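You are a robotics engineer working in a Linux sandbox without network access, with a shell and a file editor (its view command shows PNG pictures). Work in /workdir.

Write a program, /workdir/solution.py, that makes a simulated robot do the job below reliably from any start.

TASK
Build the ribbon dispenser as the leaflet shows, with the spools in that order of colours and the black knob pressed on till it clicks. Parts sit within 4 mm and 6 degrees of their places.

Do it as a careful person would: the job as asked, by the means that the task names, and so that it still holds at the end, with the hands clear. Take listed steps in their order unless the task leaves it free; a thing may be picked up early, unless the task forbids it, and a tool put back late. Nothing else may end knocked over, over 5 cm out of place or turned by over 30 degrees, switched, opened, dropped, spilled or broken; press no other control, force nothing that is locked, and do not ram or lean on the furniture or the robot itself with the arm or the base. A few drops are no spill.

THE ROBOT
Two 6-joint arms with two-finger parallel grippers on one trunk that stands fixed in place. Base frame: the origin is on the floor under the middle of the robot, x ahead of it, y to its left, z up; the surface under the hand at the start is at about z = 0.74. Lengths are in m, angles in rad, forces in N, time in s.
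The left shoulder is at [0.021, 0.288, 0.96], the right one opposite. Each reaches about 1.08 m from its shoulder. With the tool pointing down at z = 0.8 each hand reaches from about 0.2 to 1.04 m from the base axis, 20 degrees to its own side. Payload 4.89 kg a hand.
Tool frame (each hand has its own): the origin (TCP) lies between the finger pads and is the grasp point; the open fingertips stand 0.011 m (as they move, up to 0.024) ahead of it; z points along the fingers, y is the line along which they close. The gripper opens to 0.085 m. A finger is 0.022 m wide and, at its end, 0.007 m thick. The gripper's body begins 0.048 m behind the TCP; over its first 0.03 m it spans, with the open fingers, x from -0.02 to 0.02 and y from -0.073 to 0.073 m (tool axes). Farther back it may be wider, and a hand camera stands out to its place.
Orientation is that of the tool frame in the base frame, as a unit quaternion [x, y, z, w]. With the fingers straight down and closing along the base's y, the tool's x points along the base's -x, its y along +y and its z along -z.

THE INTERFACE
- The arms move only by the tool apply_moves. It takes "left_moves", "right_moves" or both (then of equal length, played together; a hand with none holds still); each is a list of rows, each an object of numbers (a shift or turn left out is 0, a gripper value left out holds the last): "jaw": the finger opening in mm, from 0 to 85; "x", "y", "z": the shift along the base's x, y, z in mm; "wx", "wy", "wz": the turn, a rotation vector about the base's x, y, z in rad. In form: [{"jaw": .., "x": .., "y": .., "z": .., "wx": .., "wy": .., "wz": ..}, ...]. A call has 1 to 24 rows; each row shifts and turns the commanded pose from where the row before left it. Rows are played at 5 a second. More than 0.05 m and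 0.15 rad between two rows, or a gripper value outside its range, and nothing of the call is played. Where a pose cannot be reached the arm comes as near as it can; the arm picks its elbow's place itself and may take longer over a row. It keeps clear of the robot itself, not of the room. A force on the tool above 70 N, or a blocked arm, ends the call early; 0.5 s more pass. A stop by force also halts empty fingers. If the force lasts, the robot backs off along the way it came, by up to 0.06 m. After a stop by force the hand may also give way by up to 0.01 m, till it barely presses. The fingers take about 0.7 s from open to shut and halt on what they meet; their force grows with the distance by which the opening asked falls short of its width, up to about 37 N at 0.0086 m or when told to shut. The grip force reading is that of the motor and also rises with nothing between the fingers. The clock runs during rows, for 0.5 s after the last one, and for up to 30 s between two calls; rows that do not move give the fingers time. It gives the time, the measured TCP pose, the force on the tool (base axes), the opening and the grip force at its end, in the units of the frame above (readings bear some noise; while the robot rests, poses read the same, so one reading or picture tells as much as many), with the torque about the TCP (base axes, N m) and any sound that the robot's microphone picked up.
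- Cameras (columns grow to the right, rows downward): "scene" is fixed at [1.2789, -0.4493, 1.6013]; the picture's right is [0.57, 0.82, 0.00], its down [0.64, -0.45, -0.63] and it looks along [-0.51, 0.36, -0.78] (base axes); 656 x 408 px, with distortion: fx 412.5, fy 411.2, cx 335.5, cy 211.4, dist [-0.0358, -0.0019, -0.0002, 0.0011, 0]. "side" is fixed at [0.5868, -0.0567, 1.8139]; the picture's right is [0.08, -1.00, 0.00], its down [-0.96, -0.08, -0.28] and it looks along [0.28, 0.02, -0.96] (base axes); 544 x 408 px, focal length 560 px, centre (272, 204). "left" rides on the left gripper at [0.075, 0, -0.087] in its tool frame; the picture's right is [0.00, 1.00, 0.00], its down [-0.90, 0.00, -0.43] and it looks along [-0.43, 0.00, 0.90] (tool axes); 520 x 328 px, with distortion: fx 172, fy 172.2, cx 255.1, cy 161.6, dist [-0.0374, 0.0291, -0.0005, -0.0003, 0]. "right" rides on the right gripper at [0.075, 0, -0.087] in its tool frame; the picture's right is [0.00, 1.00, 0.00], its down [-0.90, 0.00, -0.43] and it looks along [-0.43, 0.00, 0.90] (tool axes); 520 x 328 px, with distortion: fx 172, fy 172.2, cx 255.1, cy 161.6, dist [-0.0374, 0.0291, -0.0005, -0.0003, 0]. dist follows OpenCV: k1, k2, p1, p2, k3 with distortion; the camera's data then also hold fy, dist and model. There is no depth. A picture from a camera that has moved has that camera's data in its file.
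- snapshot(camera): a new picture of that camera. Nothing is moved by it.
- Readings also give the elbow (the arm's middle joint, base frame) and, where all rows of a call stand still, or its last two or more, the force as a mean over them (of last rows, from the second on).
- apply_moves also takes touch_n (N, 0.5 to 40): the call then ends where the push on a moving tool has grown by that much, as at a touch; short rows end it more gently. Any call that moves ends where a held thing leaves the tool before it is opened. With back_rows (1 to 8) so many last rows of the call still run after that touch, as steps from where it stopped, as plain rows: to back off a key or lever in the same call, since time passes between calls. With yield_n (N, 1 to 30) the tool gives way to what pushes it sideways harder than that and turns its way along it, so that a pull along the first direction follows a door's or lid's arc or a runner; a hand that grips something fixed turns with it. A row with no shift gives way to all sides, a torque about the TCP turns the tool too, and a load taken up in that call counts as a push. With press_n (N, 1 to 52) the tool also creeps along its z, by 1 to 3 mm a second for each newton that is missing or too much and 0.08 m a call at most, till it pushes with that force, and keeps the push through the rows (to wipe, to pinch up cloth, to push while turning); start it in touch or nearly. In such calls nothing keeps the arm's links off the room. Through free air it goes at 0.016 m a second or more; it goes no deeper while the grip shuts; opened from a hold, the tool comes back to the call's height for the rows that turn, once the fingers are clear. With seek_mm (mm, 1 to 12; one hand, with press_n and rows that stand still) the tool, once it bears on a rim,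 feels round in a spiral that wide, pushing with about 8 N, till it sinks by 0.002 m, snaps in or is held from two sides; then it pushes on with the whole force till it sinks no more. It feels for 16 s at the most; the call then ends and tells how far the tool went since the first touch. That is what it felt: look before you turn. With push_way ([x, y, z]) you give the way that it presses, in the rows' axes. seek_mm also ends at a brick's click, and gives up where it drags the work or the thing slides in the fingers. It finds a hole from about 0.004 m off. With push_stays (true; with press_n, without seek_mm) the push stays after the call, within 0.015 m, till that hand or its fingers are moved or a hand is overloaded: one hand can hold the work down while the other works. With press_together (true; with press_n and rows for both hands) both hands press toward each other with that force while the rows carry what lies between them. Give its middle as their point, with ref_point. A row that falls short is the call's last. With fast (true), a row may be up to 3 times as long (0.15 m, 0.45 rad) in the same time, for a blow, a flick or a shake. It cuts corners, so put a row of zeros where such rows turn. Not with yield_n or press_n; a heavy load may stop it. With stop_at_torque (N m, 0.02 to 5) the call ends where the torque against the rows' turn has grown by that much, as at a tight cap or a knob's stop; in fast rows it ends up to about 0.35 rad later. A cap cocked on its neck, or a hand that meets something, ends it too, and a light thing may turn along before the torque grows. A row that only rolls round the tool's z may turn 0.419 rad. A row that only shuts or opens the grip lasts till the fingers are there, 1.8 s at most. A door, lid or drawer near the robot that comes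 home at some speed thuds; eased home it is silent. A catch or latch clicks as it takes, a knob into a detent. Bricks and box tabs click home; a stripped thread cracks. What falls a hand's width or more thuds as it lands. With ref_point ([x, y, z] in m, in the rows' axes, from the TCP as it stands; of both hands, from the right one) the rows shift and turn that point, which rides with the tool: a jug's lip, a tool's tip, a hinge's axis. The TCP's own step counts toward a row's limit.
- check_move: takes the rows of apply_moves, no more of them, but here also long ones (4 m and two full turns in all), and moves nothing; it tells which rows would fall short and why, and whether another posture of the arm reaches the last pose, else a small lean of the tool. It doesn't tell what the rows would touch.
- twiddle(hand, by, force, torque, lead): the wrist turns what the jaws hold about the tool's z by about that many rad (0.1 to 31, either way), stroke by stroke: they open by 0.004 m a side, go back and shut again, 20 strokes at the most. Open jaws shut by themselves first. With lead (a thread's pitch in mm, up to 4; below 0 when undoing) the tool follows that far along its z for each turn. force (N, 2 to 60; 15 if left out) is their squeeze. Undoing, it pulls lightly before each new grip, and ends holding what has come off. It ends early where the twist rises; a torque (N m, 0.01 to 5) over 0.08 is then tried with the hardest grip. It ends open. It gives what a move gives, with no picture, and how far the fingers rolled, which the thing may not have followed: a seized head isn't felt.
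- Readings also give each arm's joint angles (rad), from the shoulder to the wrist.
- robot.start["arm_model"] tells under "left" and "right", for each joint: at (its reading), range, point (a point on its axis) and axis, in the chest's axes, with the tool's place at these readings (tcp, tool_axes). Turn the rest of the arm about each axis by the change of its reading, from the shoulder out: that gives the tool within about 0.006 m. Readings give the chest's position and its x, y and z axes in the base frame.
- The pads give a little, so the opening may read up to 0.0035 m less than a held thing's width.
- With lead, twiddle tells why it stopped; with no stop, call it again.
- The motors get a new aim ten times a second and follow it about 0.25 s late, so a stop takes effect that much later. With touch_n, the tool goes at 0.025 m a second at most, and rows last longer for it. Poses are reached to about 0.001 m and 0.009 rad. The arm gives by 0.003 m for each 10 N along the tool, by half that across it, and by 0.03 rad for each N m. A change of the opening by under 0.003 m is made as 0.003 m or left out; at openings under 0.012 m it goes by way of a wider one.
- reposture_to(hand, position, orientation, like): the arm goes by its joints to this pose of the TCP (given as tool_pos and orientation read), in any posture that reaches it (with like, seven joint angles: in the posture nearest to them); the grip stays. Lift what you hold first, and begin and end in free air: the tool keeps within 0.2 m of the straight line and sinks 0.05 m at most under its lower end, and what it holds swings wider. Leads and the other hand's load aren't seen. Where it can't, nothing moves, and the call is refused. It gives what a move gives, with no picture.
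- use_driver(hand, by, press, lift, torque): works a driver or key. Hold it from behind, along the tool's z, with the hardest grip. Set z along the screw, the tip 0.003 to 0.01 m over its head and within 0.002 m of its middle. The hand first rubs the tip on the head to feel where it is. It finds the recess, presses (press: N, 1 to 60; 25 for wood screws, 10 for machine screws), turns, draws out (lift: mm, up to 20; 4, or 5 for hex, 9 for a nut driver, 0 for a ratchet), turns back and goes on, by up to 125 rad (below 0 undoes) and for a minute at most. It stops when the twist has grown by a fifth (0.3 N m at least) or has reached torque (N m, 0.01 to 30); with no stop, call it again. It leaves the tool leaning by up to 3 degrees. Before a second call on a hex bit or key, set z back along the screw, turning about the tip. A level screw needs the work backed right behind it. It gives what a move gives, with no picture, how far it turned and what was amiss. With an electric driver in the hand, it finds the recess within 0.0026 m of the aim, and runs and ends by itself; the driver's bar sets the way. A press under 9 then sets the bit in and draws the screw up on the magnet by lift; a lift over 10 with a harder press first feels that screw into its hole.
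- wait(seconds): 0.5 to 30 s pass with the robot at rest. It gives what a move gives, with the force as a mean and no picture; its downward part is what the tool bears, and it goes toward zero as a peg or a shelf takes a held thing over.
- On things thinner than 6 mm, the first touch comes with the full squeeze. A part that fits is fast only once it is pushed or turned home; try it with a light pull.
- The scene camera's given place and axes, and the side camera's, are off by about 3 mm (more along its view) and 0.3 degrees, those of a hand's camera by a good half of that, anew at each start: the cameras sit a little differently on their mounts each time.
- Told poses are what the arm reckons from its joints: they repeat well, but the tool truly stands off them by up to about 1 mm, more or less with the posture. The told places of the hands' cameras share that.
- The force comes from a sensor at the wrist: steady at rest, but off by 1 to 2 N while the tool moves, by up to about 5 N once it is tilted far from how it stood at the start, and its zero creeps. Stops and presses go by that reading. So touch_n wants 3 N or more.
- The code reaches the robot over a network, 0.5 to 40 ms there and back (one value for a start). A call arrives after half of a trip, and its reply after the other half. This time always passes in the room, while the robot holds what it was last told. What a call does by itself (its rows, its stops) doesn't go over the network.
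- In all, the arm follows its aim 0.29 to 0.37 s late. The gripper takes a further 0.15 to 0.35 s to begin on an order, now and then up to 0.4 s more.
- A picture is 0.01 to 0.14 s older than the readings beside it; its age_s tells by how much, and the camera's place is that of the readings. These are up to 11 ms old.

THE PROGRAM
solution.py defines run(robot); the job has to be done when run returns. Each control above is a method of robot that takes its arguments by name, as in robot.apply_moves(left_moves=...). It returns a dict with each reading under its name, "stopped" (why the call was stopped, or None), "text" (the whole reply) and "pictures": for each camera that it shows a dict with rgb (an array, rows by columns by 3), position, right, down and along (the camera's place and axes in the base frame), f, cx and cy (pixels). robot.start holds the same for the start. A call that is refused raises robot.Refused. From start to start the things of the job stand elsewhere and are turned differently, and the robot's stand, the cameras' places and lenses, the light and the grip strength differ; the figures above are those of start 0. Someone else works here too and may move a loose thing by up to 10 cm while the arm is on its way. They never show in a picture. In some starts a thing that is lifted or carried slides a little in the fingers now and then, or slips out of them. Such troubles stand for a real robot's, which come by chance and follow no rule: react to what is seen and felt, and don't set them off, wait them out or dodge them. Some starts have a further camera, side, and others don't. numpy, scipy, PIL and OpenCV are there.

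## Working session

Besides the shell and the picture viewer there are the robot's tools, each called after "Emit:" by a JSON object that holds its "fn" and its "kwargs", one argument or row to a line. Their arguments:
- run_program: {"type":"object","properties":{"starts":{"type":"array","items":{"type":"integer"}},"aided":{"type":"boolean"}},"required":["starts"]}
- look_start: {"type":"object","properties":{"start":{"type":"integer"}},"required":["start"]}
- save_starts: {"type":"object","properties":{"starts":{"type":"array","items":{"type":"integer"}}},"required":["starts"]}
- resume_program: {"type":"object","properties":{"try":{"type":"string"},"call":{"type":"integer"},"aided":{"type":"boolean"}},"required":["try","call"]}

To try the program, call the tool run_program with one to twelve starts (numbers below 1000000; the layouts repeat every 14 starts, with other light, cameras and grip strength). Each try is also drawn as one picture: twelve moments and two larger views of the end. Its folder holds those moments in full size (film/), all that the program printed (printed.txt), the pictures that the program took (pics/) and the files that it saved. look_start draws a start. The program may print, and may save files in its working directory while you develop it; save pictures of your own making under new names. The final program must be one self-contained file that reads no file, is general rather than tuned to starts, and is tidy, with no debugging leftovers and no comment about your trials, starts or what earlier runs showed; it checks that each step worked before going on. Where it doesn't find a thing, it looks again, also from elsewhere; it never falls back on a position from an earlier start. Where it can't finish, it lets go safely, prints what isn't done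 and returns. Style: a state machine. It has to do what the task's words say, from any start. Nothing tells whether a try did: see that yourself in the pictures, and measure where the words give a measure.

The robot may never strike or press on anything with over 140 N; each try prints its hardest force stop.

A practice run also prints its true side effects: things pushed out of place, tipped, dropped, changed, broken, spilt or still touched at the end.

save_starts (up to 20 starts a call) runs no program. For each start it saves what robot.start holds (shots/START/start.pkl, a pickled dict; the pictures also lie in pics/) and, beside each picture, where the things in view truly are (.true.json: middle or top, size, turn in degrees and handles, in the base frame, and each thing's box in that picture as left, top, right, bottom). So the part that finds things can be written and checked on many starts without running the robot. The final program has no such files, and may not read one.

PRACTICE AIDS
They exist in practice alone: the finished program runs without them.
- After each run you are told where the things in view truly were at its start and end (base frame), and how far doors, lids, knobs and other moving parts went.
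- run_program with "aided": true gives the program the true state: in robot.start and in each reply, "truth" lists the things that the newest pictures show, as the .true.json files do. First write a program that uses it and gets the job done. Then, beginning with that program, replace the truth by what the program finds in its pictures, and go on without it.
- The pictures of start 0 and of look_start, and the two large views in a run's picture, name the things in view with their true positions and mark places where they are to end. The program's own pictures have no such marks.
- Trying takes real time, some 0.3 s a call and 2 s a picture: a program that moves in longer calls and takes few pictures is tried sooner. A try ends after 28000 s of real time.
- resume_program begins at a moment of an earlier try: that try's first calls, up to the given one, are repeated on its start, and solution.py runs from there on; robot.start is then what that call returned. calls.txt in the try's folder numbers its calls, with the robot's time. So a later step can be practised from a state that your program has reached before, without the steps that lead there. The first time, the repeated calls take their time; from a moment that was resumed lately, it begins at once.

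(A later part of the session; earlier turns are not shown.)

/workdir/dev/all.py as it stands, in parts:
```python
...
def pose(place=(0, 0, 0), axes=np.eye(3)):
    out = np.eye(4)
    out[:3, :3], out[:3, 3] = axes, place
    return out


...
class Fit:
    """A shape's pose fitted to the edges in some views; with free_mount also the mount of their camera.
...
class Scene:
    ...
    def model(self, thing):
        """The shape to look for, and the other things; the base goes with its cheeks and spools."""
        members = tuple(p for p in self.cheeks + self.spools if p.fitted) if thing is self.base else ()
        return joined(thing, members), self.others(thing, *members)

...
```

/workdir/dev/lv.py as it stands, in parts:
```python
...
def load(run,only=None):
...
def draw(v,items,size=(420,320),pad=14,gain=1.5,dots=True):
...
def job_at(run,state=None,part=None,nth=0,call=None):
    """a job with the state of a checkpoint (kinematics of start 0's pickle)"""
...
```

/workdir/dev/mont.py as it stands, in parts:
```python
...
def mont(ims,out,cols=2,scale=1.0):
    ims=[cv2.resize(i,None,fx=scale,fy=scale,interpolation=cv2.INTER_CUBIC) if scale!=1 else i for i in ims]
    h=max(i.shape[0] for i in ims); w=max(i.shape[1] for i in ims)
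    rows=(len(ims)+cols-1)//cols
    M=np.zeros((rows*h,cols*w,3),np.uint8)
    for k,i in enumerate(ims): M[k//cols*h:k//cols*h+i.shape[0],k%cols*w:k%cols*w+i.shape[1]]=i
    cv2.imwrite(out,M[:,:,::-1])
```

Emit:
{"fn": "run_program", "kwargs": {
  "starts": [112,113,114,115,116,117,118,119,120,121,122,123],
  "aided": true
}}

```text
start 112: the program ran to its end; ended at 1288 s after 830 calls; force stops 0; side effects: disp spindle is still touched; picture: runs/015_start112/film.png
truly, at the start (base frame, m): dispenser base middle [0.86, -0.036, 0.755], turned -37.0 degrees; purple satin spool middle [0.796, 0.323, 0.757], turned -57.0 degrees; teal satin spool middle [0.852, 0.141, 0.757], turned -79.0 degrees; yellow satin spool middle [0.888, 0.361, 0.757], turned 167.0 degrees; pink satin spool middle [0.76, 0.208, 0.755], turned 63.0 degrees; red satin spool middle [0.909, 0.23, 0.757], turned -5.0 degrees; beech cheek middle [0.915, -0.232, 0.777], turned -90.0 degrees; beech cheek middle [0.915, -0.292, 0.777], turned -90.0 degrees; spindle middle [0.834, -0.312, 0.76], turned 0.0 degrees; brass guide bar middle [0.78, -0.312, 0.76], turned 180.0 degrees; end knob middle [0.965, -0.426, 0.756], turned 131.0 degrees; spool board middle [0.852, 0.253, 0.743], turned -90.0 degrees; frame board middle [0.865, -0.317, 0.749], turned -90.0 degrees
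truly, at the end (base frame, m): dispenser base middle [0.765, -0.054, 0.755], turned -89.0 degrees; purple satin spool middle [0.782, -0.002, 0.786], turned 180.0 degrees; teal satin spool middle [0.782, -0.028, 0.786], turned 1.0 degrees; yellow satin spool middle [0.782, -0.054, 0.786], turned -180.0 degrees; pink satin spool middle [0.782, -0.08, 0.786], turned 1.0 degrees; red satin spool middle [0.783, -0.106, 0.786], turned -179.0 degrees; beech cheek middle [0.766, 0.016, 0.777], turned -90.0 degrees; beech cheek middle [0.767, -0.124, 0.777], turned -89.0 degrees; spindle middle [0.784, -0.235, 0.787], turned 18.0 degrees; brass guide bar middle [0.78, -0.311, 0.76], turned 180.0 degrees; end knob middle [0.965, -0.426, 0.756], turned 131.0 degrees; frame board middle [0.865, -0.317, 0.749], turned -90.0 degrees
55/9 TROUBLE the base is not where it was left
93/11 TROUBLE the base is not where it was left
131/13 TROUBLE the base is not where it was left
170/15 TROUBLE the base is not where it was left
483/73 DROP spool 2 3 [781.8  -6.3 878.4]
483/73 TROUBLE right hand: the spool 2 has slipped out
662/97 TROUBLE left hand: the spool 4 has slipped out
801/114 DROP spool 5 6 [780.7  31.8 878.9]
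801/114 TROUBLE right hand: the spool 5 has slipped out
939/141 TROUBLE the base is not where it was
1026/161 TROUBLE the base is not where it was
1099/173 TROUBLE the base is not where it was
1211/250 TROUBLE the base is not where it was
1288/261 TROUBLE the base is not where it was
dev limit

start 113: the program ran to its end; ended at 1333 s after 796 calls; force stops 0; side effects: none; picture: runs/015_start113/film.png
truly, at the start (base frame, m): dispenser base middle [0.85, -0.004, 0.755], turned -123.0 degrees; purple satin spool middle [0.759, 0.358, 0.757], turned -90.0 degrees; teal satin spool middle [0.788, 0.177, 0.755], turned -164.0 degrees; yellow satin spool middle [0.88, 0.397, 0.757], turned -86.0 degrees; pink satin spool middle [0.758, 0.274, 0.757], turned -90.0 degrees; red satin spool middle [0.889, 0.254, 0.756], turned 125.0 degrees; beech cheek middle [0.849, -0.172, 0.777], turned -88.0 degrees; beech cheek middle [0.85, -0.232, 0.777], turned -88.0 degrees; spindle middle [0.77, -0.255, 0.76], turned 2.0 degrees; brass guide bar middle [0.716, -0.256, 0.76], turned -178.0 degrees; end knob middle [0.981, -0.303, 0.75], turned -173.0 degrees; frame board middle [0.801, -0.259, 0.749], turned -88.0 degrees; spool board middle [0.801, 0.315, 0.743], turned -90.0 degrees
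truly, at the end (base frame, m): dispenser base middle [0.764, 0.018, 0.755], turned -91.0 degrees; purple satin spool middle [0.781, 0.069, 0.786], turned -1.0 degrees; teal satin spool middle [0.78, 0.044, 0.786], turned -1.0 degrees; yellow satin spool middle [0.781, 0.018, 0.785], turned 179.0 degrees; pink satin spool middle [0.78, -0.008, 0.785], turned -1.0 degrees; red satin spool middle [0.779, -0.034, 0.785], turned -1.0 degrees; beech cheek middle [0.766, 0.088, 0.777], turned -91.0 degrees; beech cheek middle [0.764, -0.052, 0.777], turned -91.0 degrees; spindle middle [0.781, 0.017, 0.785], turned -1.0 degrees; brass guide bar middle [0.735, 0.018, 0.778], turned -1.0 degrees; end knob middle [0.782, 0.105, 0.785], turned -1.0 degrees
197/43 DROP right cheek 3 [ 813.4 -156.8  844.9]
197/43 TROUBLE right hand: the right cheek has slipped out
490/86 DROP spool 3 4 [841.5 367.7 861.3]
490/86 TROUBLE left hand: the spool 3 has slipped out
767/125 DROP spindle 7 [ 777.9 -169.4  786.6]
767/125 TROUBLE right hand: the spindle has slipped out
865/148 TROUBLE the spindle does not go into its place
947/186 TROUBLE the spool 4 is not where it was
The ribbon dispenser is built.

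start 114: the program ran to its end; ended at 798 s after 495 calls; force stops 0; side effects: satin yellow on the floor; picture: runs/015_start114/film.png
truly, at the start (base frame, m): dispenser base middle [0.803, -0.048, 0.755], turned -87.0 degrees; purple satin spool middle [0.775, 0.291, 0.757], turned -80.0 degrees; teal satin spool middle [0.787, 0.099, 0.754], turned -75.0 degrees; yellow satin spool middle [0.788, 0.364, 0.757], turned 16.0 degrees; pink satin spool middle [0.87, 0.104, 0.751], turned 121.0 degrees; red satin spool middle [0.918, 0.257, 0.755], turned 153.0 degrees; beech cheek middle [0.857, -0.232, 0.777], turned -90.0 degrees; beech cheek middle [0.857, -0.292, 0.777], turned -90.0 degrees; spindle middle [0.776, -0.312, 0.76], turned 0.0 degrees; brass guide bar middle [0.722, -0.312, 0.76], turned -180.0 degrees; end knob middle [0.661, -0.294, 0.75], turned 62.0 degrees; frame board middle [0.807, -0.317, 0.749], turned -90.0 degrees; spool board middle [0.824, 0.257, 0.743], turned -80.0 degrees
truly, at the end (base frame, m): dispenser base middle [0.803, -0.048, 0.755], turned -87.0 degrees; purple satin spool middle [0.817, 0.006, 0.785], turned 4.0 degrees; teal satin spool middle [0.819, -0.021, 0.786], turned 3.0 degrees; yellow satin spool middle [0.073, 0.659, 0.026], turned 109.0 degrees; pink satin spool middle [0.87, 0.104, 0.751], turned 121.0 degrees; red satin spool middle [0.918, 0.257, 0.755], turned 153.0 degrees; beech cheek middle [0.8, 0.022, 0.777], turned -87.0 degrees; beech cheek middle [0.808, -0.118, 0.777], turned -87.0 degrees; spindle middle [0.776, -0.312, 0.76], turned 0.0 degrees; brass guide bar middle [0.722, -0.312, 0.76], turned -180.0 degrees; end knob middle [0.661, -0.294, 0.75], turned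 62.0 degrees
176/55 DROP right cheek 4 [ 829.3 -193.4  844.5]
176/55 TROUBLE right hand: the right cheek has slipped out
448/96 DROP spool 3 6 [819.1 -46.5 846. ]
448/96 TROUBLE right hand: the spool 3 has slipped out
486/105 TROUBLE the spool 3 is not where it was
528/121 TROUBLE the spool 3 is not where it was
566/133 TROUBLE the spool 3 is not where it was
605/144 TROUBLE the spool 3 is not where it was
644/155 TROUBLE the spool 3 is not where it was
682/167 TROUBLE the spool 3 is not where it was
718/177 TROUBLE the spool 3 is not where it was
756/192 TROUBLE the spool 3 is not where it was
Not fitted: spool 3, spool 4, spool 5, spindle, knob, guide bar (the spool 3 is not where it was).

start 115: the program ran to its end; ended at 1588 s after 780 calls; force stops 0; side effects: disp guide on the floor; picture: runs/015_start115/film.png
truly, at the start (base frame, m): dispenser base middle [0.837, -0.081, 0.755], turned 156.0 degrees; purple satin spool middle [0.76, 0.245, 0.757], turned -90.0 degrees; teal satin spool middle [0.822, 0.061, 0.755], turned 13.0 degrees; yellow satin spool middle [0.844, 0.287, 0.757], turned -90.0 degrees; pink satin spool middle [0.711, 0.101, 0.756], turned 125.0 degrees; red satin spool middle [0.844, 0.203, 0.757], turned -90.0 degrees; beech cheek middle [0.823, -0.288, 0.777], turned -80.0 degrees; beech cheek middle [0.834, -0.347, 0.777], turned -80.0 degrees; spindle middle [0.757, -0.381, 0.76], turned 10.0 degrees; brass guide bar middle [0.704, -0.39, 0.76], turned -170.0 degrees; end knob middle [0.984, -0.451, 0.75], turned -69.0 degrees; spool board middle [0.802, 0.203, 0.743], turned -90.0 degrees; frame board middle [0.789, -0.38, 0.749], turned -80.0 degrees
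truly, at the end (base frame, m): dispenser base middle [0.769, -0.099, 0.755], turned -91.0 degrees; purple satin spool middle [0.787, -0.047, 0.786], turned -1.0 degrees; teal satin spool middle [0.786, -0.073, 0.786], turned 179.0 degrees; yellow satin spool middle [0.785, -0.099, 0.786], turned -1.0 degrees; pink satin spool middle [0.785, -0.125, 0.785], turned -1.0 degrees; red satin spool middle [0.784, -0.151, 0.785], turned 179.0 degrees; beech cheek middle [0.772, -0.029, 0.777], turned -91.0 degrees; beech cheek middle [0.769, -0.169, 0.777], turned -91.0 degrees; spindle middle [0.786, -0.1, 0.785], turned -1.0 degrees; brass guide bar middle [0.474, -0.464, 0.009], turned 39.0 degrees; end knob middle [0.788, -0.012, 0.785], turned -1.0 degrees
601/121 DROP spindle 8 [ 780.7 -277.5  786.5]
601/121 TROUBLE right hand: the spindle has slipped out
769/156 DROP knob 5 [ 876.6 -441.9  857. ]
769/156 TROUBLE right hand: the knob has slipped out
972/205 DROP guide bar 4 [ 708.1 -351.2  870.3]
972/205 TROUBLE right hand: the guide bar has slipped out
1028/271 TROUBLE the guide bar is not where it was
1110/325 TROUBLE the guide bar is not where it was
1235/448 TROUBLE the guide bar is not where it was
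1316/497 TROUBLE the guide bar is not where it was
1433/564 TROUBLE the fingers did not close on the guide bar
1514/653 TROUBLE the guide bar is not where it was
Not fitted: guide bar (the guide bar is not where it was).

start 116: the program ran to its end; ended at 1166 s after 692 calls; force stops 0; side effects: none; picture: runs/015_start116/film.png
truly, at the start (base frame, m): dispenser base middle [0.824, -0.044, 0.755], turned 18.0 degrees; purple satin spool middle [0.773, 0.291, 0.757], turned -93.0 degrees; teal satin spool middle [0.845, 0.148, 0.757], turned 97.0 degrees; yellow satin spool middle [0.828, 0.36, 0.757], turned 15.0 degrees; pink satin spool middle [0.723, 0.177, 0.757], turned -179.0 degrees; red satin spool middle [0.919, 0.265, 0.754], turned -60.0 degrees; beech cheek middle [0.844, -0.237, 0.777], turned -100.0 degrees; beech cheek middle [0.834, -0.296, 0.777], turned -100.0 degrees; spindle middle [0.751, -0.302, 0.76], turned -10.0 degrees; brass guide bar middle [0.697, -0.292, 0.76], turned 170.0 degrees; end knob middle [0.866, -0.352, 0.756], turned -134.0 degrees; frame board middle [0.78, -0.312, 0.749], turned -100.0 degrees; spool board middle [0.812, 0.247, 0.743], turned -93.0 degrees
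truly, at the end (base frame, m): dispenser base middle [0.766, -0.033, 0.755], turned -90.0 degrees; purple satin spool middle [0.781, 0.02, 0.786], turned 1.0 degrees; teal satin spool middle [0.782, -0.007, 0.786], turned -180.0 degrees; yellow satin spool middle [0.782, -0.033, 0.786], turned 0.0 degrees; pink satin spool middle [0.783, -0.059, 0.786], turned 1.0 degrees; red satin spool middle [0.783, -0.086, 0.786], turned -180.0 degrees; beech cheek middle [0.766, 0.037, 0.777], turned -89.0 degrees; beech cheek middle [0.767, -0.103, 0.777], turned -90.0 degrees; spindle middle [0.749, -0.308, 0.76], turned -9.0 degrees; brass guide bar middle [0.698, -0.292, 0.76], turned 170.0 degrees; end knob middle [0.866, -0.352, 0.756], turned -134.0 degrees
388/73 DROP spool 3 14 [793.9 200.3 865.5]
388/73 TROUBLE left hand: the spool 3 has slipped out
684/124 TROUBLE the spool 4 is not where it was
733/139 TROUBLE the spool 4 is not where it was
785/155 TROUBLE the spool 4 is not where it was
839/169 TROUBLE the spool 4 is not where it was
910/183 DROP spindle 4 [ 776.  -230.9  874.4]
910/183 TROUBLE right hand: the spindle has slipped out
964/206 TROUBLE the spool 4 is not where it was
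1016/222 TROUBLE the spool 4 is not where it was
1068/246 TROUBLE the spool 4 is not where it was
1120/262 TROUBLE the spool 4 is not where it was
Not fitted: spool 4, spool 5, spindle, knob, guide bar (the spool 4 is not where it was).

start 117: the program ran to its end; ended at 1339 s after 802 calls; force stops 0; side effects: none; picture: runs/015_start117/film.png
truly, at the start (base frame, m): dispenser base middle [0.838, 0.03, 0.755], turned -107.0 degrees; purple satin spool middle [0.804, 0.399, 0.757], turned -67.0 degrees; teal satin spool middle [0.894, 0.219, 0.757], turned -90.0 degrees; yellow satin spool middle [0.901, 0.379, 0.757], turned 8.0 degrees; pink satin spool middle [0.777, 0.187, 0.757], turned 3.0 degrees; red satin spool middle [0.983, 0.296, 0.751], turned -11.0 degrees; beech cheek middle [0.884, -0.177, 0.777], turned -91.0 degrees; beech cheek middle [0.883, -0.237, 0.777], turned -91.0 degrees; spindle middle [0.802, -0.255, 0.76], turned -1.0 degrees; brass guide bar middle [0.748, -0.254, 0.76], turned 179.0 degrees; end knob middle [1.025, -0.294, 0.75], turned -156.0 degrees; frame board middle [0.833, -0.261, 0.749], turned -91.0 degrees
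truly, at the end (base frame, m): dispenser base middle [0.766, 0.006, 0.755], turned -90.0 degrees; purple satin spool middle [0.783, 0.059, 0.785], turned 0.0 degrees; teal satin spool middle [0.782, 0.031, 0.786], turned 0.0 degrees; yellow satin spool middle [0.784, 0.006, 0.785], turned -180.0 degrees; pink satin spool middle [0.783, -0.02, 0.785], turned 0.0 degrees; red satin spool middle [0.782, -0.046, 0.786], turned -180.0 degrees; beech cheek middle [0.766, 0.076, 0.777], turned -90.0 degrees; beech cheek middle [0.767, -0.064, 0.777], turned -90.0 degrees; spindle middle [0.745, -0.2, 0.755], turned 175.0 degrees; brass guide bar middle [0.719, -0.25, 0.76], turned 176.0 degrees; end knob middle [1.025, -0.294, 0.75], turned -156.0 degrees
204/50 DROP right cheek 8 [766.9 -68.3 816.4]
204/50 TROUBLE right hand: the right cheek has slipped out
625/105 DROP spool 5 7 [867.8 239.9 858.1]
625/105 TROUBLE left hand: the spool 5 has slipped out
762/124 DROP spindle 6 [ 783.4 -173.4  816.6]
762/124 TROUBLE right hand: the spindle has slipped out
837/150 TROUBLE the fingers met something on their way round the spindle
909/173 TROUBLE the fingers met something on their way round the spindle
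973/191 TROUBLE the fingers met something on their way round the spindle
1044/217 TROUBLE the fingers met something on their way round the spindle
1113/237 TROUBLE the fingers met something on their way round the spindle
1183/264 TROUBLE the fingers met something on their way round the spindle
1250/281 TROUBLE the fingers met something on their way round the spindle
1300/289 TROUBLE the fingers met something on their way round the spindle
Not fitted: spindle, knob, guide bar (the fingers met something on their way round the spindle).

start 118: the program ran to its end; ended at 1162 s after 753 calls; force stops 0; side effects: none; picture: runs/015_start118/film.png
truly, at the start (base frame, m): dispenser base middle [0.887, -0.028, 0.755], turned -30.0 degrees; purple satin spool middle [0.815, 0.358, 0.757], turned -118.0 degrees; teal satin spool middle [0.896, 0.151, 0.754], turned -92.0 degrees; yellow satin spool middle [0.899, 0.379, 0.757], turned -87.0 degrees; pink satin spool middle [0.8, 0.145, 0.754], turned 27.0 degrees; red satin spool middle [0.952, 0.299, 0.755], turned 167.0 degrees; beech cheek middle [0.913, -0.189, 0.777], turned -87.0 degrees; beech cheek middle [0.916, -0.249, 0.777], turned -87.0 degrees; spindle middle [0.836, -0.273, 0.76], turned 3.0 degrees; brass guide bar middle [0.782, -0.275, 0.76], turned -177.0 degrees; end knob middle [0.72, -0.26, 0.75], turned 65.0 degrees; spool board middle [0.86, 0.293, 0.743], turned -87.0 degrees; frame board middle [0.867, -0.276, 0.749], turned -87.0 degrees
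truly, at the end (base frame, m): dispenser base middle [0.767, -0.019, 0.755], turned -89.0 degrees; purple satin spool middle [0.783, 0.033, 0.786], turned 1.0 degrees; teal satin spool middle [0.785, 0.007, 0.785], turned -179.0 degrees; yellow satin spool middle [0.785, -0.019, 0.786], turned -180.0 degrees; pink satin spool middle [0.785, -0.045, 0.786], turned 1.0 degrees; red satin spool middle [0.784, -0.071, 0.786], turned 1.0 degrees; beech cheek middle [0.768, 0.051, 0.777], turned -90.0 degrees; beech cheek middle [0.769, -0.089, 0.777], turned -89.0 degrees; spindle middle [0.784, -0.02, 0.785], turned 1.0 degrees; brass guide bar middle [0.739, -0.02, 0.778], turned 1.0 degrees; end knob middle [0.784, 0.068, 0.785], turned -179.0 degrees
319/64 DROP spool 2 9 [809.8 136.7 860.3]
319/64 TROUBLE left hand: the spool 2 has slipped out
390/81 TROUBLE the spool 2 sits badly in the hand
595/98 DROP spool 4 4 [781.9 -16.3 879.2]
595/98 TROUBLE right hand: the spool 4 has slipped out
793/119 DROP spindle 10 [ 785.4 -198.8  784.2]
793/119 TROUBLE right hand: the spindle has slipped out
862/137 TROUBLE the fingers did not close on the spindle
The ribbon dispenser is built.

start 119: the program ran to its end; ended at 1228 s after 704 calls; force stops 0; side effects: none; picture: runs/015_start119/film.png
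truly, at the start (base frame, m): dispenser base middle [0.86, -0.017, 0.755], turned -180.0 degrees; purple satin spool middle [0.798, 0.339, 0.757], turned -127.0 degrees; teal satin spool middle [0.911, 0.21, 0.757], turned 75.0 degrees; yellow satin spool middle [0.877, 0.367, 0.757], turned -102.0 degrees; pink satin spool middle [0.78, 0.225, 0.757], turned -163.0 degrees; red satin spool middle [0.985, 0.272, 0.751], turned 178.0 degrees; beech cheek middle [0.907, -0.182, 0.777], turned -90.0 degrees; beech cheek middle [0.907, -0.242, 0.777], turned -90.0 degrees; spindle middle [0.826, -0.262, 0.76], turned 0.0 degrees; brass guide bar middle [0.772, -0.262, 0.76], turned -180.0 degrees; end knob middle [0.977, -0.322, 0.753], turned -160.0 degrees; spool board middle [0.852, 0.303, 0.743], turned -90.0 degrees; frame board middle [0.857, -0.267, 0.749], turned -90.0 degrees
truly, at the end (base frame, m): dispenser base middle [0.765, -0.015, 0.755], turned -91.0 degrees; purple satin spool middle [0.783, 0.037, 0.785], turned -1.0 degrees; teal satin spool middle [0.783, 0.011, 0.785], turned -1.0 degrees; yellow satin spool middle [0.783, -0.015, 0.786], turned -1.0 degrees; pink satin spool middle [0.782, -0.041, 0.785], turned 179.0 degrees; red satin spool middle [0.782, -0.067, 0.786], turned 180.0 degrees; beech cheek middle [0.765, -0.085, 0.777], turned -91.0 degrees; beech cheek middle [0.766, 0.055, 0.777], turned -90.0 degrees; spindle middle [0.782, -0.016, 0.785], turned 0.0 degrees; brass guide bar middle [0.736, -0.015, 0.778], turned 0.0 degrees; end knob middle [0.782, 0.072, 0.785], turned 0.0 degrees
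248/86 DROP right cheek 9 [765.9 -82.7 788.4]
248/86 TROUBLE right hand: the right cheek has slipped out
532/232 DROP spool 2 6 [781.1  13.  845.3]
532/232 TROUBLE right hand: the spool 2 has slipped out
760/260 DROP spool 4 8 [782.9 -38.5 843.8]
760/260 TROUBLE right hand: the spool 4 has slipped out
The ribbon dispenser is built.

start 120: the program ran to its end; ended at 1292 s after 765 calls; force stops 0; side effects: none; picture: runs/015_start120/film.png
truly, at the start (base frame, m): dispenser base middle [0.79, 0.012, 0.755], turned -41.0 degrees; purple satin spool middle [0.76, 0.345, 0.757], turned -90.0 degrees; teal satin spool middle [0.85, 0.168, 0.755], turned -139.0 degrees; yellow satin spool middle [0.775, 0.417, 0.757], turned 10.0 degrees; pink satin spool middle [0.759, 0.237, 0.757], turned -157.0 degrees; red satin spool middle [0.873, 0.282, 0.757], turned -86.0 degrees; beech cheek middle [0.85, -0.178, 0.777], turned -91.0 degrees; beech cheek middle [0.849, -0.238, 0.777], turned -91.0 degrees; spindle middle [0.768, -0.257, 0.76], turned -1.0 degrees; brass guide bar middle [0.714, -0.256, 0.76], turned 179.0 degrees; end knob middle [0.893, -0.358, 0.756], turned 138.0 degrees; frame board middle [0.799, -0.262, 0.749], turned -91.0 degrees; spool board middle [0.802, 0.303, 0.743], turned -90.0 degrees
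truly, at the end (base frame, m): dispenser base middle [0.766, -0.002, 0.755], turned -89.0 degrees; purple satin spool middle [0.781, 0.05, 0.785], turned 1.0 degrees; teal satin spool middle [0.782, 0.024, 0.785], turned 1.0 degrees; yellow satin spool middle [0.784, -0.002, 0.786], turned 1.0 degrees; pink satin spool middle [0.784, -0.028, 0.786], turned 2.0 degrees; red satin spool middle [0.784, -0.054, 0.786], turned -179.0 degrees; beech cheek middle [0.766, 0.067, 0.777], turned -89.0 degrees; beech cheek middle [0.768, -0.072, 0.777], turned -89.0 degrees; spindle middle [0.783, -0.002, 0.785], turned 1.0 degrees; brass guide bar middle [0.737, -0.004, 0.778], turned 1.0 degrees; end knob middle [0.781, 0.086, 0.785], turned -179.0 degrees
151/43 DROP left cheek 8 [775.5  41.1 844.1]
151/43 TROUBLE right hand: the left cheek has slipped out
604/181 TROUBLE the spool 4 is not where it was
671/189 TROUBLE left hand: the spool 4 has slipped out
876/231 DROP spindle 7 [ 785.6 -182.5  787.9]
876/231 TROUBLE right hand: the spindle has slipped out
1194/306 DROP guide bar 3 [ 717.5 -199.3  869.7]
1194/306 TROUBLE right hand: the guide bar has slipped out
The ribbon dispenser is built.

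start 121: the program ran to its end; ended at 1066 s after 673 calls; force stops 0; side effects: none; picture: runs/015_start121/film.png
truly, at the start (base frame, m): dispenser base middle [0.905, -0.067, 0.755], turned -25.0 degrees; purple satin spool middle [0.825, 0.303, 0.757], turned 30.0 degrees; teal satin spool middle [0.818, 0.207, 0.757], turned 45.0 degrees; yellow satin spool middle [0.93, 0.368, 0.757], turned 149.0 degrees; pink satin spool middle [0.768, 0.08, 0.751], turned -169.0 degrees; red satin spool middle [0.954, 0.267, 0.754], turned -176.0 degrees; beech cheek middle [0.904, -0.234, 0.777], turned -94.0 degrees; beech cheek middle [0.899, -0.294, 0.777], turned -94.0 degrees; spindle middle [0.817, -0.308, 0.76], turned -4.0 degrees; brass guide bar middle [0.763, -0.304, 0.76], turned 176.0 degrees; end knob middle [1.042, -0.305, 0.75], turned -82.0 degrees; spool board middle [0.852, 0.253, 0.743], turned -90.0 degrees; frame board middle [0.848, -0.315, 0.749], turned -94.0 degrees
truly, at the end (base frame, m): dispenser base middle [0.765, -0.061, 0.755], turned -90.0 degrees; purple satin spool middle [0.781, -0.009, 0.786], turned 0.0 degrees; teal satin spool middle [0.781, -0.035, 0.785], turned 0.0 degrees; yellow satin spool middle [0.782, -0.061, 0.785], turned 0.0 degrees; pink satin spool middle [0.782, -0.087, 0.786], turned -180.0 degrees; red satin spool middle [0.783, -0.113, 0.786], turned 0.0 degrees; beech cheek middle [0.766, 0.009, 0.777], turned -90.0 degrees; beech cheek middle [0.767, -0.131, 0.777], turned -90.0 degrees; spindle middle [0.783, -0.062, 0.785], turned -179.0 degrees; brass guide bar middle [0.737, -0.061, 0.778], turned 0.0 degrees; end knob middle [0.782, 0.026, 0.785], turned 0.0 degrees
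222/51 DROP right cheek 6 [ 799.2 -171.5  844.2]
222/51 TROUBLE right hand: the right cheek has slipped out
541/99 DROP spool 4 4 [770.2  82.4 864.8]
541/99 TROUBLE left hand: the spool 4 has slipped out
728/122 DROP spindle 8 [ 781.6 -237.8  786.3]
728/122 TROUBLE right hand: the spindle has slipped out
The ribbon dispenser is built.

start 122: the program ran to its end; ended at 1089 s after 693 calls; force stops 0; side effects: none; picture: runs/015_start122/film.png
truly, at the start (base frame, m): dispenser base middle [0.861, -0.093, 0.755], turned -124.0 degrees; purple satin spool middle [0.82, 0.303, 0.757], turned 175.0 degrees; teal satin spool middle [0.895, 0.066, 0.756], turned 8.0 degrees; yellow satin spool middle [0.898, 0.279, 0.757], turned -90.0 degrees; pink satin spool middle [0.766, 0.086, 0.756], turned -81.0 degrees; red satin spool middle [0.903, 0.179, 0.757], turned 24.0 degrees; beech cheek middle [0.907, -0.282, 0.777], turned -90.0 degrees; beech cheek middle [0.907, -0.342, 0.777], turned -90.0 degrees; spindle middle [0.826, -0.362, 0.76], turned 0.0 degrees; brass guide bar middle [0.772, -0.362, 0.76], turned -180.0 degrees; end knob middle [0.933, -0.411, 0.756], turned -51.0 degrees; frame board middle [0.857, -0.367, 0.749], turned -90.0 degrees; spool board middle [0.856, 0.195, 0.743], turned -90.0 degrees
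truly, at the end (base frame, m): dispenser base middle [0.764, -0.082, 0.755], turned -91.0 degrees; purple satin spool middle [0.782, -0.03, 0.785], turned 179.0 degrees; teal satin spool middle [0.78, -0.056, 0.786], turned -1.0 degrees; yellow satin spool middle [0.781, -0.082, 0.785], turned -1.0 degrees; pink satin spool middle [0.782, -0.107, 0.786], turned 179.0 degrees; red satin spool middle [0.78, -0.134, 0.785], turned 179.0 degrees; beech cheek middle [0.766, -0.011, 0.777], turned -91.0 degrees; beech cheek middle [0.764, -0.152, 0.777], turned -91.0 degrees; spindle middle [0.781, -0.082, 0.785], turned 179.0 degrees; brass guide bar middle [0.735, -0.081, 0.778], turned -1.0 degrees; end knob middle [0.782, 0.006, 0.785], turned -1.0 degrees
21/10 TROUBLE the base is not to be seen
361/74 DROP spool 2 3 [780.3 -31.  877.4]
361/74 TROUBLE right hand: the spool 2 has slipped out
617/99 DROP spool 5 3 [778.6  37.1 880.5]
617/99 TROUBLE right hand: the spool 5 has slipped out
755/113 DROP spindle 8 [ 782.1 -260.9  785.7]
755/113 TROUBLE right hand: the spindle has slipped out
The ribbon dispenser is built.

start 123: the program ran to its end; ended at 1541 s after 766 calls; force stops 0; side effects: disp guide on the floor; picture: runs/015_start123/film.png
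truly, at the start (base frame, m): dispenser base middle [0.859, -0.024, 0.755], turned 40.0 degrees; purple satin spool middle [0.831, 0.299, 0.757], turned -92.0 degrees; teal satin spool middle [0.911, 0.171, 0.757], turned -92.0 degrees; yellow satin spool middle [0.917, 0.338, 0.757], turned -92.0 degrees; pink satin spool middle [0.829, 0.215, 0.757], turned -92.0 degrees; red satin spool middle [0.945, 0.258, 0.757], turned 37.0 degrees; beech cheek middle [0.907, -0.232, 0.777], turned -90.0 degrees; beech cheek middle [0.907, -0.292, 0.777], turned -90.0 degrees; spindle middle [0.826, -0.312, 0.76], turned 0.0 degrees; brass guide bar middle [0.772, -0.312, 0.76], turned -180.0 degrees; end knob middle [0.709, -0.275, 0.75], turned -95.0 degrees; frame board middle [0.857, -0.317, 0.749], turned -90.0 degrees
truly, at the end (base frame, m): dispenser base middle [0.764, -0.028, 0.755], turned -88.0 degrees; purple satin spool middle [0.779, 0.025, 0.786], turned 1.0 degrees; teal satin spool middle [0.78, -0.002, 0.786], turned 2.0 degrees; yellow satin spool middle [0.782, -0.027, 0.786], turned 2.0 degrees; pink satin spool middle [0.782, -0.053, 0.785], turned 1.0 degrees; red satin spool middle [0.782, -0.08, 0.785], turned -178.0 degrees; beech cheek middle [0.763, 0.042, 0.777], turned -88.0 degrees; beech cheek middle [0.767, -0.098, 0.777], turned -88.0 degrees; spindle middle [0.781, -0.028, 0.785], turned 2.0 degrees; brass guide bar middle [0.342, -0.321, 0.009], turned -179.0 degrees; end knob middle [0.778, 0.059, 0.785], turned 2.0 degrees
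388/69 DROP spool 3 5 [884.  289.7 861.9]
388/69 TROUBLE left hand: the spool 3 has slipped out
526/86 DROP spool 4 5 [792.2 157.2 863.4]
526/86 TROUBLE left hand: the spool 4 has slipped out
918/149 DROP guide bar 3 [ 764.7 -254.5  872. ]
918/149 TROUBLE right hand: the guide bar has slipped out
970/203 TROUBLE the guide bar is not where it was
1101/333 TROUBLE no way to take the guide bar
1188/392 TROUBLE the guide bar is not where it was
1264/438 TROUBLE the guide bar is not where it was
1334/488 TROUBLE the guide bar is not where it was
1459/615 TROUBLE the guide bar is not where it was
Not fitted: guide bar (the guide bar is not where it was).
```

```bash
cd /workdir/runs; grep -v -e settle 015_start112/notes.txt | cut -c1-190 | head -60; echo ...; grep -v -e settle 015_start112/notes.txt | awk -F/ '$1>=915 && $1<1030' | cut -c1-170 | head -50
```

```text
0/1 == START base #0
0/1 wall -628.0
0/1 == SURVEY base #1
18/6   found base s0.60 w0.33 t0.9 n1643 at [837.8 -20.7 759.6] v7
18/7   found leaflet s0.75 w0.57 t0.7 n714 at [1057.2  -60.8  742.2] v7
18/8 == NEXT base #17
18/8 == SET_BASE base #17
18/8 base path (765, -30) (765, -30) 311 0 0
18/8 choose slide left
31/8 base s0.60 w0.17 n603 at [837.7 -19.1 760.6] v8 d [-0.1  1.6  1. ] [ 0.1  0.1 -0.2]
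32/8 base s0.58 w0.16 n1092 at [837.6 -18.8 760.7] v9 d [-0.1  0.2  0. ] [ 0.1 -0.1 -0. ]
37/9 closed base 47.9 [ 0.2  0.5 -0.2] [0.6 0.6 0.8] lean 0
43/9 == NEXT base #28
43/9 == CALIBRATE base #28
55/9 calibrate s0.63 w0.31 n3249 at [765.5 -31.3 759.4] v10 d [ 0.7 -2.3 -1.6] [-0.1 -0.   0.3] [ 1.1 -0.6  0.7] [ 1.3 -1.3  1.1]
55/9 TROUBLE the base is not where it was left
55/9 == RECOVER base #38
61/9 == SURVEY base #40
78/10 confirm base s0.61 w0.39 t0.9 n938 at [763.9 -30.5 759.9] v21 d [-0.9 -1.5 -1.1] [-0.1  0.3  0.2]
78/10 == NEXT base #55
78/10 == CALIBRATE base #55
93/11 calibrate s0.62 w0.28 n3208 at [765.8 -31.4 759.1] v22 d [ 1.9 -0.9 -0.8] [-0.1 -0.2  0.2] [ 1.4 -0.8  1.1] [ 0.4 -1.3 -0.7]
93/11 TROUBLE the base is not where it was left
93/11 == RECOVER base #66
99/11 == SURVEY base #68
116/11 confirm base s0.61 w0.37 t0.9 n1166 at [764.5 -31.9 757. ] v33 d [ 0.6 -1.5 -2.9] [-0.2 -0.4  0. ]
116/12 == NEXT base #83
116/12 == CALIBRATE base #83
131/13 calibrate s0.64 w0.30 n3262 at [765.6 -31.5 760.2] v34 d [1.2 0.4 3.3] [-0. -0. -0.] [ 1.2 -0.6 -0.1] [-2.5 -1.8  1.3]
131/13 TROUBLE the base is not where it was left
131/13 == RECOVER base #94
137/13 == SURVEY base #96
154/13 confirm base s0.60 w0.37 t0.9 n1334 at [763.7 -31.8 758.9] v45 d [-0.7  0.1  1.9] [-0.1  0.3 -0. ]
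154/14 == NEXT base #111
154/14 == CALIBRATE base #111
170/15 calibrate s0.63 w0.29 n3236 at [765.7 -31.1 759.5] v46 d [1.9 0.7 0.6] [ 0.1 -0.2  0.1] [ 1.3 -0.8  0.6] [-1.2 -1.6  0.7]
170/15 TROUBLE the base is not where it was left
170/15 == RECOVER base #122
176/15 == SURVEY base #124
191/15 confirm base s0.58 w0.28 t0.8 n801 at [763.4 -32.  757.8] v57 d [-0.4 -0.2 -1.1] [-0.  -0.   0.2]
191/17   found base s0.78 w0.63 t1.0 n1765 at [763.5 -58.5 758.9] v57
191/18 == NEXT base #139
191/18 == CALIBRATE base #139
210/19 calibrate s0.92 w0.88 n4705 at [765.8 -57.2 759. ] v58 d [2.3 1.4 0.1] [ 0.2 -0.2  0.3] [ 0.6 -2.1  1.2] [-4.8  3.2 -4.1]
228/20 calibrate s0.92 w0.89 n4758 at [766.2 -57.9 760.6] v63 d [ 0.4 -0.7  1.6] [ 0.3 -0.1 -0.5] [-1.   1.7 -0.5] [-3.8  4.   3.8]
228/20 == NEXT base #161
228/20 == READ_LEAFLET base #161
234/20 confirm leaflet s0.62 w0.53 t0.9 n604 at [1059.6  -61.   744.4] v69 d [ 2.4 -0.2  2.2] [ 0.3 -0.3  0.4]
234/20 bands [37.5 58.2] [-82.    1.7] [  22.2 -105.6] [48.2 15.2] [100.2  -0.2]
234/20 == NEXT base #165
234/20 == SURVEY left cheek #165
257/21 confirm base s0.72 w0.49 t1.0 n1871 at [766.7 -57.1 760.4] v76 d [ 0.4  0.7 -0.1] [0.3 0.4 0.2]
257/25 colours [3 0 1 4 2] [ 4.3  7.8 21.8  7.9  5.4]
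257/25   found spool 1 s0.68 w0.64 t1.0 n764 at [796.4 323.6 758.7] v72
257/25   found spool 2 s0.74 w0.62 t0.9 n1254 at [853.1 142.6 759.2] v76
257/25   found spool 3 s0.84 w0.81 t0.9 n941 at [886.5 360.8 758.3] v72
257/25   found spool 4 s0.65 w0.62 t0.9 n849 at [761.1 208.4 758.5] v76
257/25   found spool 5 s0.82 w0.53 t0.9 n791 at [906.7 231.4 761.7] v75
257/37   found left cheek s0.75 w0.61 t1.0 n626 at [ 915.9 -232.1  760.6] v76
257/37   found right cheek s0.74 w0.56 t1.0 n594 at [ 915.9 -292.2  760.4] v76
...
924/137 confirm guide bar s0.88 w0.80 t1.0 n636 at [ 780.2 -312.4  760.6] v213 d [-0.2 -0.3 -2.9] [-1.3  8.1 -0.3]
924/138 confirm spindle s0.90 w0.79 t1.0 n685 at [ 834.7 -312.5  760.4] v213 d [ 0.1 -0.6 -1.4] [-1.7  0.6 -0.6]
924/138 == TAKE spindle #626
924/138 choose fit right
926/138 spindle s0.96 w0.91 n234 at [ 834.9 -311.   760.4] v214 d [0.2 1.5 0. ] [ 1.5 -0.  -0.1]
928/138 spindle s0.91 w0.79 n442 at [ 835.1 -310.5  760.5] v215 d [0.1 0.5 0.1] [ 0.5 -0.   0. ]
932/138 closed spindle 23.0 [0.  0.4 0.5] [-0.2  0.8  0.4] lean 2
933/138 == FIT spindle #634
939/138 base s0.00 w0.00 n0 at [765.9 -57.6 760.3] v216 d [-0.   0.1  0. ] [-0. -0.  0.]
939/141 base s0.52 w0.37 n1119 at [763.4 -54.2 760.2] v217 d [-2.5  3.4 -0.1] [-0.1  0.   0.8]
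939/141 TROUBLE the base is not where it was
939/141 == RECOVER spindle #638
959/141 == SURVEY spindle #646
977/143 confirm base s0.58 w0.47 t0.8 n3073 at [766.8 -53.6 758.9] v224 d [ 0.9  4.  -1.4] [0.6 0.3 0.9]
977/144 confirm spindle s0.49 w0.39 t1.0 n423 at [878.4 -56.1 752.8] v224 d [ 0.5  1.5 -7.1] [2.3 5.2 1.7]
977/144 confirm knob s0.84 w0.78 t1.0 n306 at [ 966.4 -426.8  755.4] v223 d [-0.1  0.7  0.3] [-0.8 -0.6 -0. ]
977/144 confirm guide bar s0.70 w0.48 t1.0 n362 at [ 780.6 -311.4  761.5] v224 d [0.3 1.  0.9] [  0.9 -17.1  -0. ]
977/153   found spindle s0.51 w0.34 t1.0 n761 at [878.  -56.4 753.4] v224
977/154 == AUDIT spindle #661
998/156 confirm base s0.68 w0.63 t0.8 n4465 at [766.8 -54.3 760.3] v227 d [-0.1 -0.7  1.4] [-0.7 -0.1 -0.2]
998/156 confirm left cheek s0.89 w0.80 t1.0 n321 at [767.   15.8 760.8] v227 d [ 0.5 -0.4  0.7] [ 0.1 -0.9 -0.7]
998/156 confirm right cheek s0.86 w0.75 t1.0 n353 at [ 768.2 -124.3  761. ] v227 d [-0.2  0.4  0.5] [ 0.4 -0.8  0.2]
998/156 confirm spool 1 s0.71 w0.65 t0.9 n509 at [782.8  -2.1 786. ] v227 d [-0.2 -0.5 -0.5] [-1.1  1.1 -1.3]
998/156 confirm spool 2 s0.58 w0.51 t0.9 n458 at [783.1 -27.  786.8] v227 d [-0.3  0.8  0.2] [ 3.4 -1.  -0.4]
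998/157 confirm spool 3 s0.70 w0.53 t0.8 n522 at [783.  -54.1 786.8] v227 d [-0.8 -0.2  0.2] [0.9 3.4 0.2]
998/157 confirm spool 4 s0.56 w0.51 t0.9 n450 at [782.9 -80.4 787.6] v227 d [-1.2 -0.2  0.8] [-0.5 -2.9  0.2]
998/157 confirm spool 5 s0.66 w0.39 t1.0 n540 at [ 783.8 -106.8  786.6] v227 d [-0.7 -0.4 -0.2] [-1.6  3.1 -0.5]
998/157 == NEXT spindle #667
998/157 == INSPECT spindle #667
1010/157 confirm spindle s0.84 w0.63 t1.0 n629 at [878.5 -57.7 749.9] v230 d [ 0.5 -1.3 -3.5] [-1.2 11.  -1. ]
1010/157 == TAKE spindle #673
1010/158 choose fit right
1012/158 spindle s0.96 w0.87 n237 at [878.3 -55.4 749.8] v231 d [-0.2  2.3 -0.1] [ 2.  -0.2 -0.1]
1014/158 spindle s0.88 w0.80 n431 at [878.7 -54.8 749.7] v232 d [ 0.4  0.6 -0.1] [ 0.8 -0.1  0.1]
1018/158 closed spindle 23.8 [ 0.3 -0.2  0.4] [-0.2 -0.2  0. ] lean 1
1020/158 == FIT spindle #682
1026/158 base s0.00 w0.00 n0 at [766.7 -54.1 760.4] v233 d [-0.   0.2  0. ] [-0. -0.  0.]
1026/161 base s0.55 w0.36 n1183 at [763.8 -53.4 760.2] v234 d [-2.9  0.8 -0.1] [-0.1  0.   0.1]
1026/161 TROUBLE the base is not where it was
1026/161 == RECOVER spindle #686
```

```bash
cd /workdir/dev && for d in ../runs/01[345]_*; do echo -n "${d:8:3}${d:17}: "; grep -A3 "FIT spindle" $d/notes.txt | grep " base s" | head -2 | awk '{printf "%s %s %s | ", $3,$4,$5}'; echo; done | grep "|" | paste - - ; cat > t14.py <<'E'
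from t11 import *
run='015_start112'; job=job_at(run,'FIT',call=682); V=load(run,[233,234]); sh,_=job.scene.model(job.base)
v=V[234]; f=Fit(sh,job.base.pose,[v],(4, 4, 0.05, .001, .001, .03)); print(f.share,f.weakest,f.pose[:3,3],job.base.pose[:3,3],[t['centre'] for t in v.log['truth'] if 'dispenser' in t['name']])
mont([cv2.resize(V[233].rgb,None,fx=1.3,fy=1.3),draw(v,[(sh,f.pose)],size=(680,430)),cv2.resize(v.rgb,None,fx=1.3,fy=1.3),draw(v,[(sh,f.pose)],size=(680,430),dots=False)],'/workdir/v/a.png',2)
E
./py t14.py
```

```text
01314: s0.27 w0.25 n8 | s0.65 w0.62 n1391 | 	01316: s0.40 w0.38 n12 | s0.66 w0.63 n1415 | 
01317: s0.00 w0.00 n0 | s0.69 w0.65 n1519 | 	01318: s0.00 w0.00 n0 | s0.65 w0.58 n1430 | 
01319: s0.00 w0.00 n0 | s0.70 w0.65 n1514 | 	01320: s0.00 w0.00 n0 | s0.68 w0.62 n1507 | 
01322: s0.11 w0.10 n3 | s0.58 w0.54 n1274 | 	01325: s0.00 w0.00 n0 | s0.72 w0.69 n1566 | 
01326: s0.03 w0.03 n1 | s0.71 w0.64 n1519 | 	014101: s0.06 w0.06 n2 | s0.66 w0.60 n1465 | 
014104: s0.00 w0.00 n0 | s0.64 w0.57 n1374 | 	014105: s0.00 w0.00 n0 | s0.67 w0.61 n1454 | 
014106: s0.43 w0.42 n13 | s0.69 w0.66 n1532 | 	014108: s0.00 w0.00 n0 | s0.66 w0.62 n1417 | 
014110: s0.24 w0.22 n8 | s0.64 w0.59 n1364 | 	014111: s0.00 w0.00 n0 | s0.70 w0.69 n1535 | 
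015112: s0.00 w0.00 n0 | s0.52 w0.37 n1119 | 	015113: s0.00 w0.00 n0 | s0.63 w0.56 n1357 | 
015115: s0.03 w0.03 n1 | s0.61 w0.61 n1324 | 	015118: s0.00 w0.00 n0 | s0.68 w0.63 n1466 | 
015119: s0.03 w0.03 n1 | s0.73 w0.70 n1576 | 	015120: s0.00 w0.00 n0 | s0.67 w0.63 n1471 | 
015121: s0.06 w0.05 n2 | s0.67 w0.57 n1450 | 	015122: s0.00 w0.00 n0 | s0.67 w0.64 n1469 | 
015123: s0.07 w0.07 n1 | s0.71 w0.68 n1550 | 	
0.5475970425138632 0.35791852155121023 [763.8 -53.4 760.2] [766.8 -54.3 760.3] [[0.765, -0.054, 0.755]]
```

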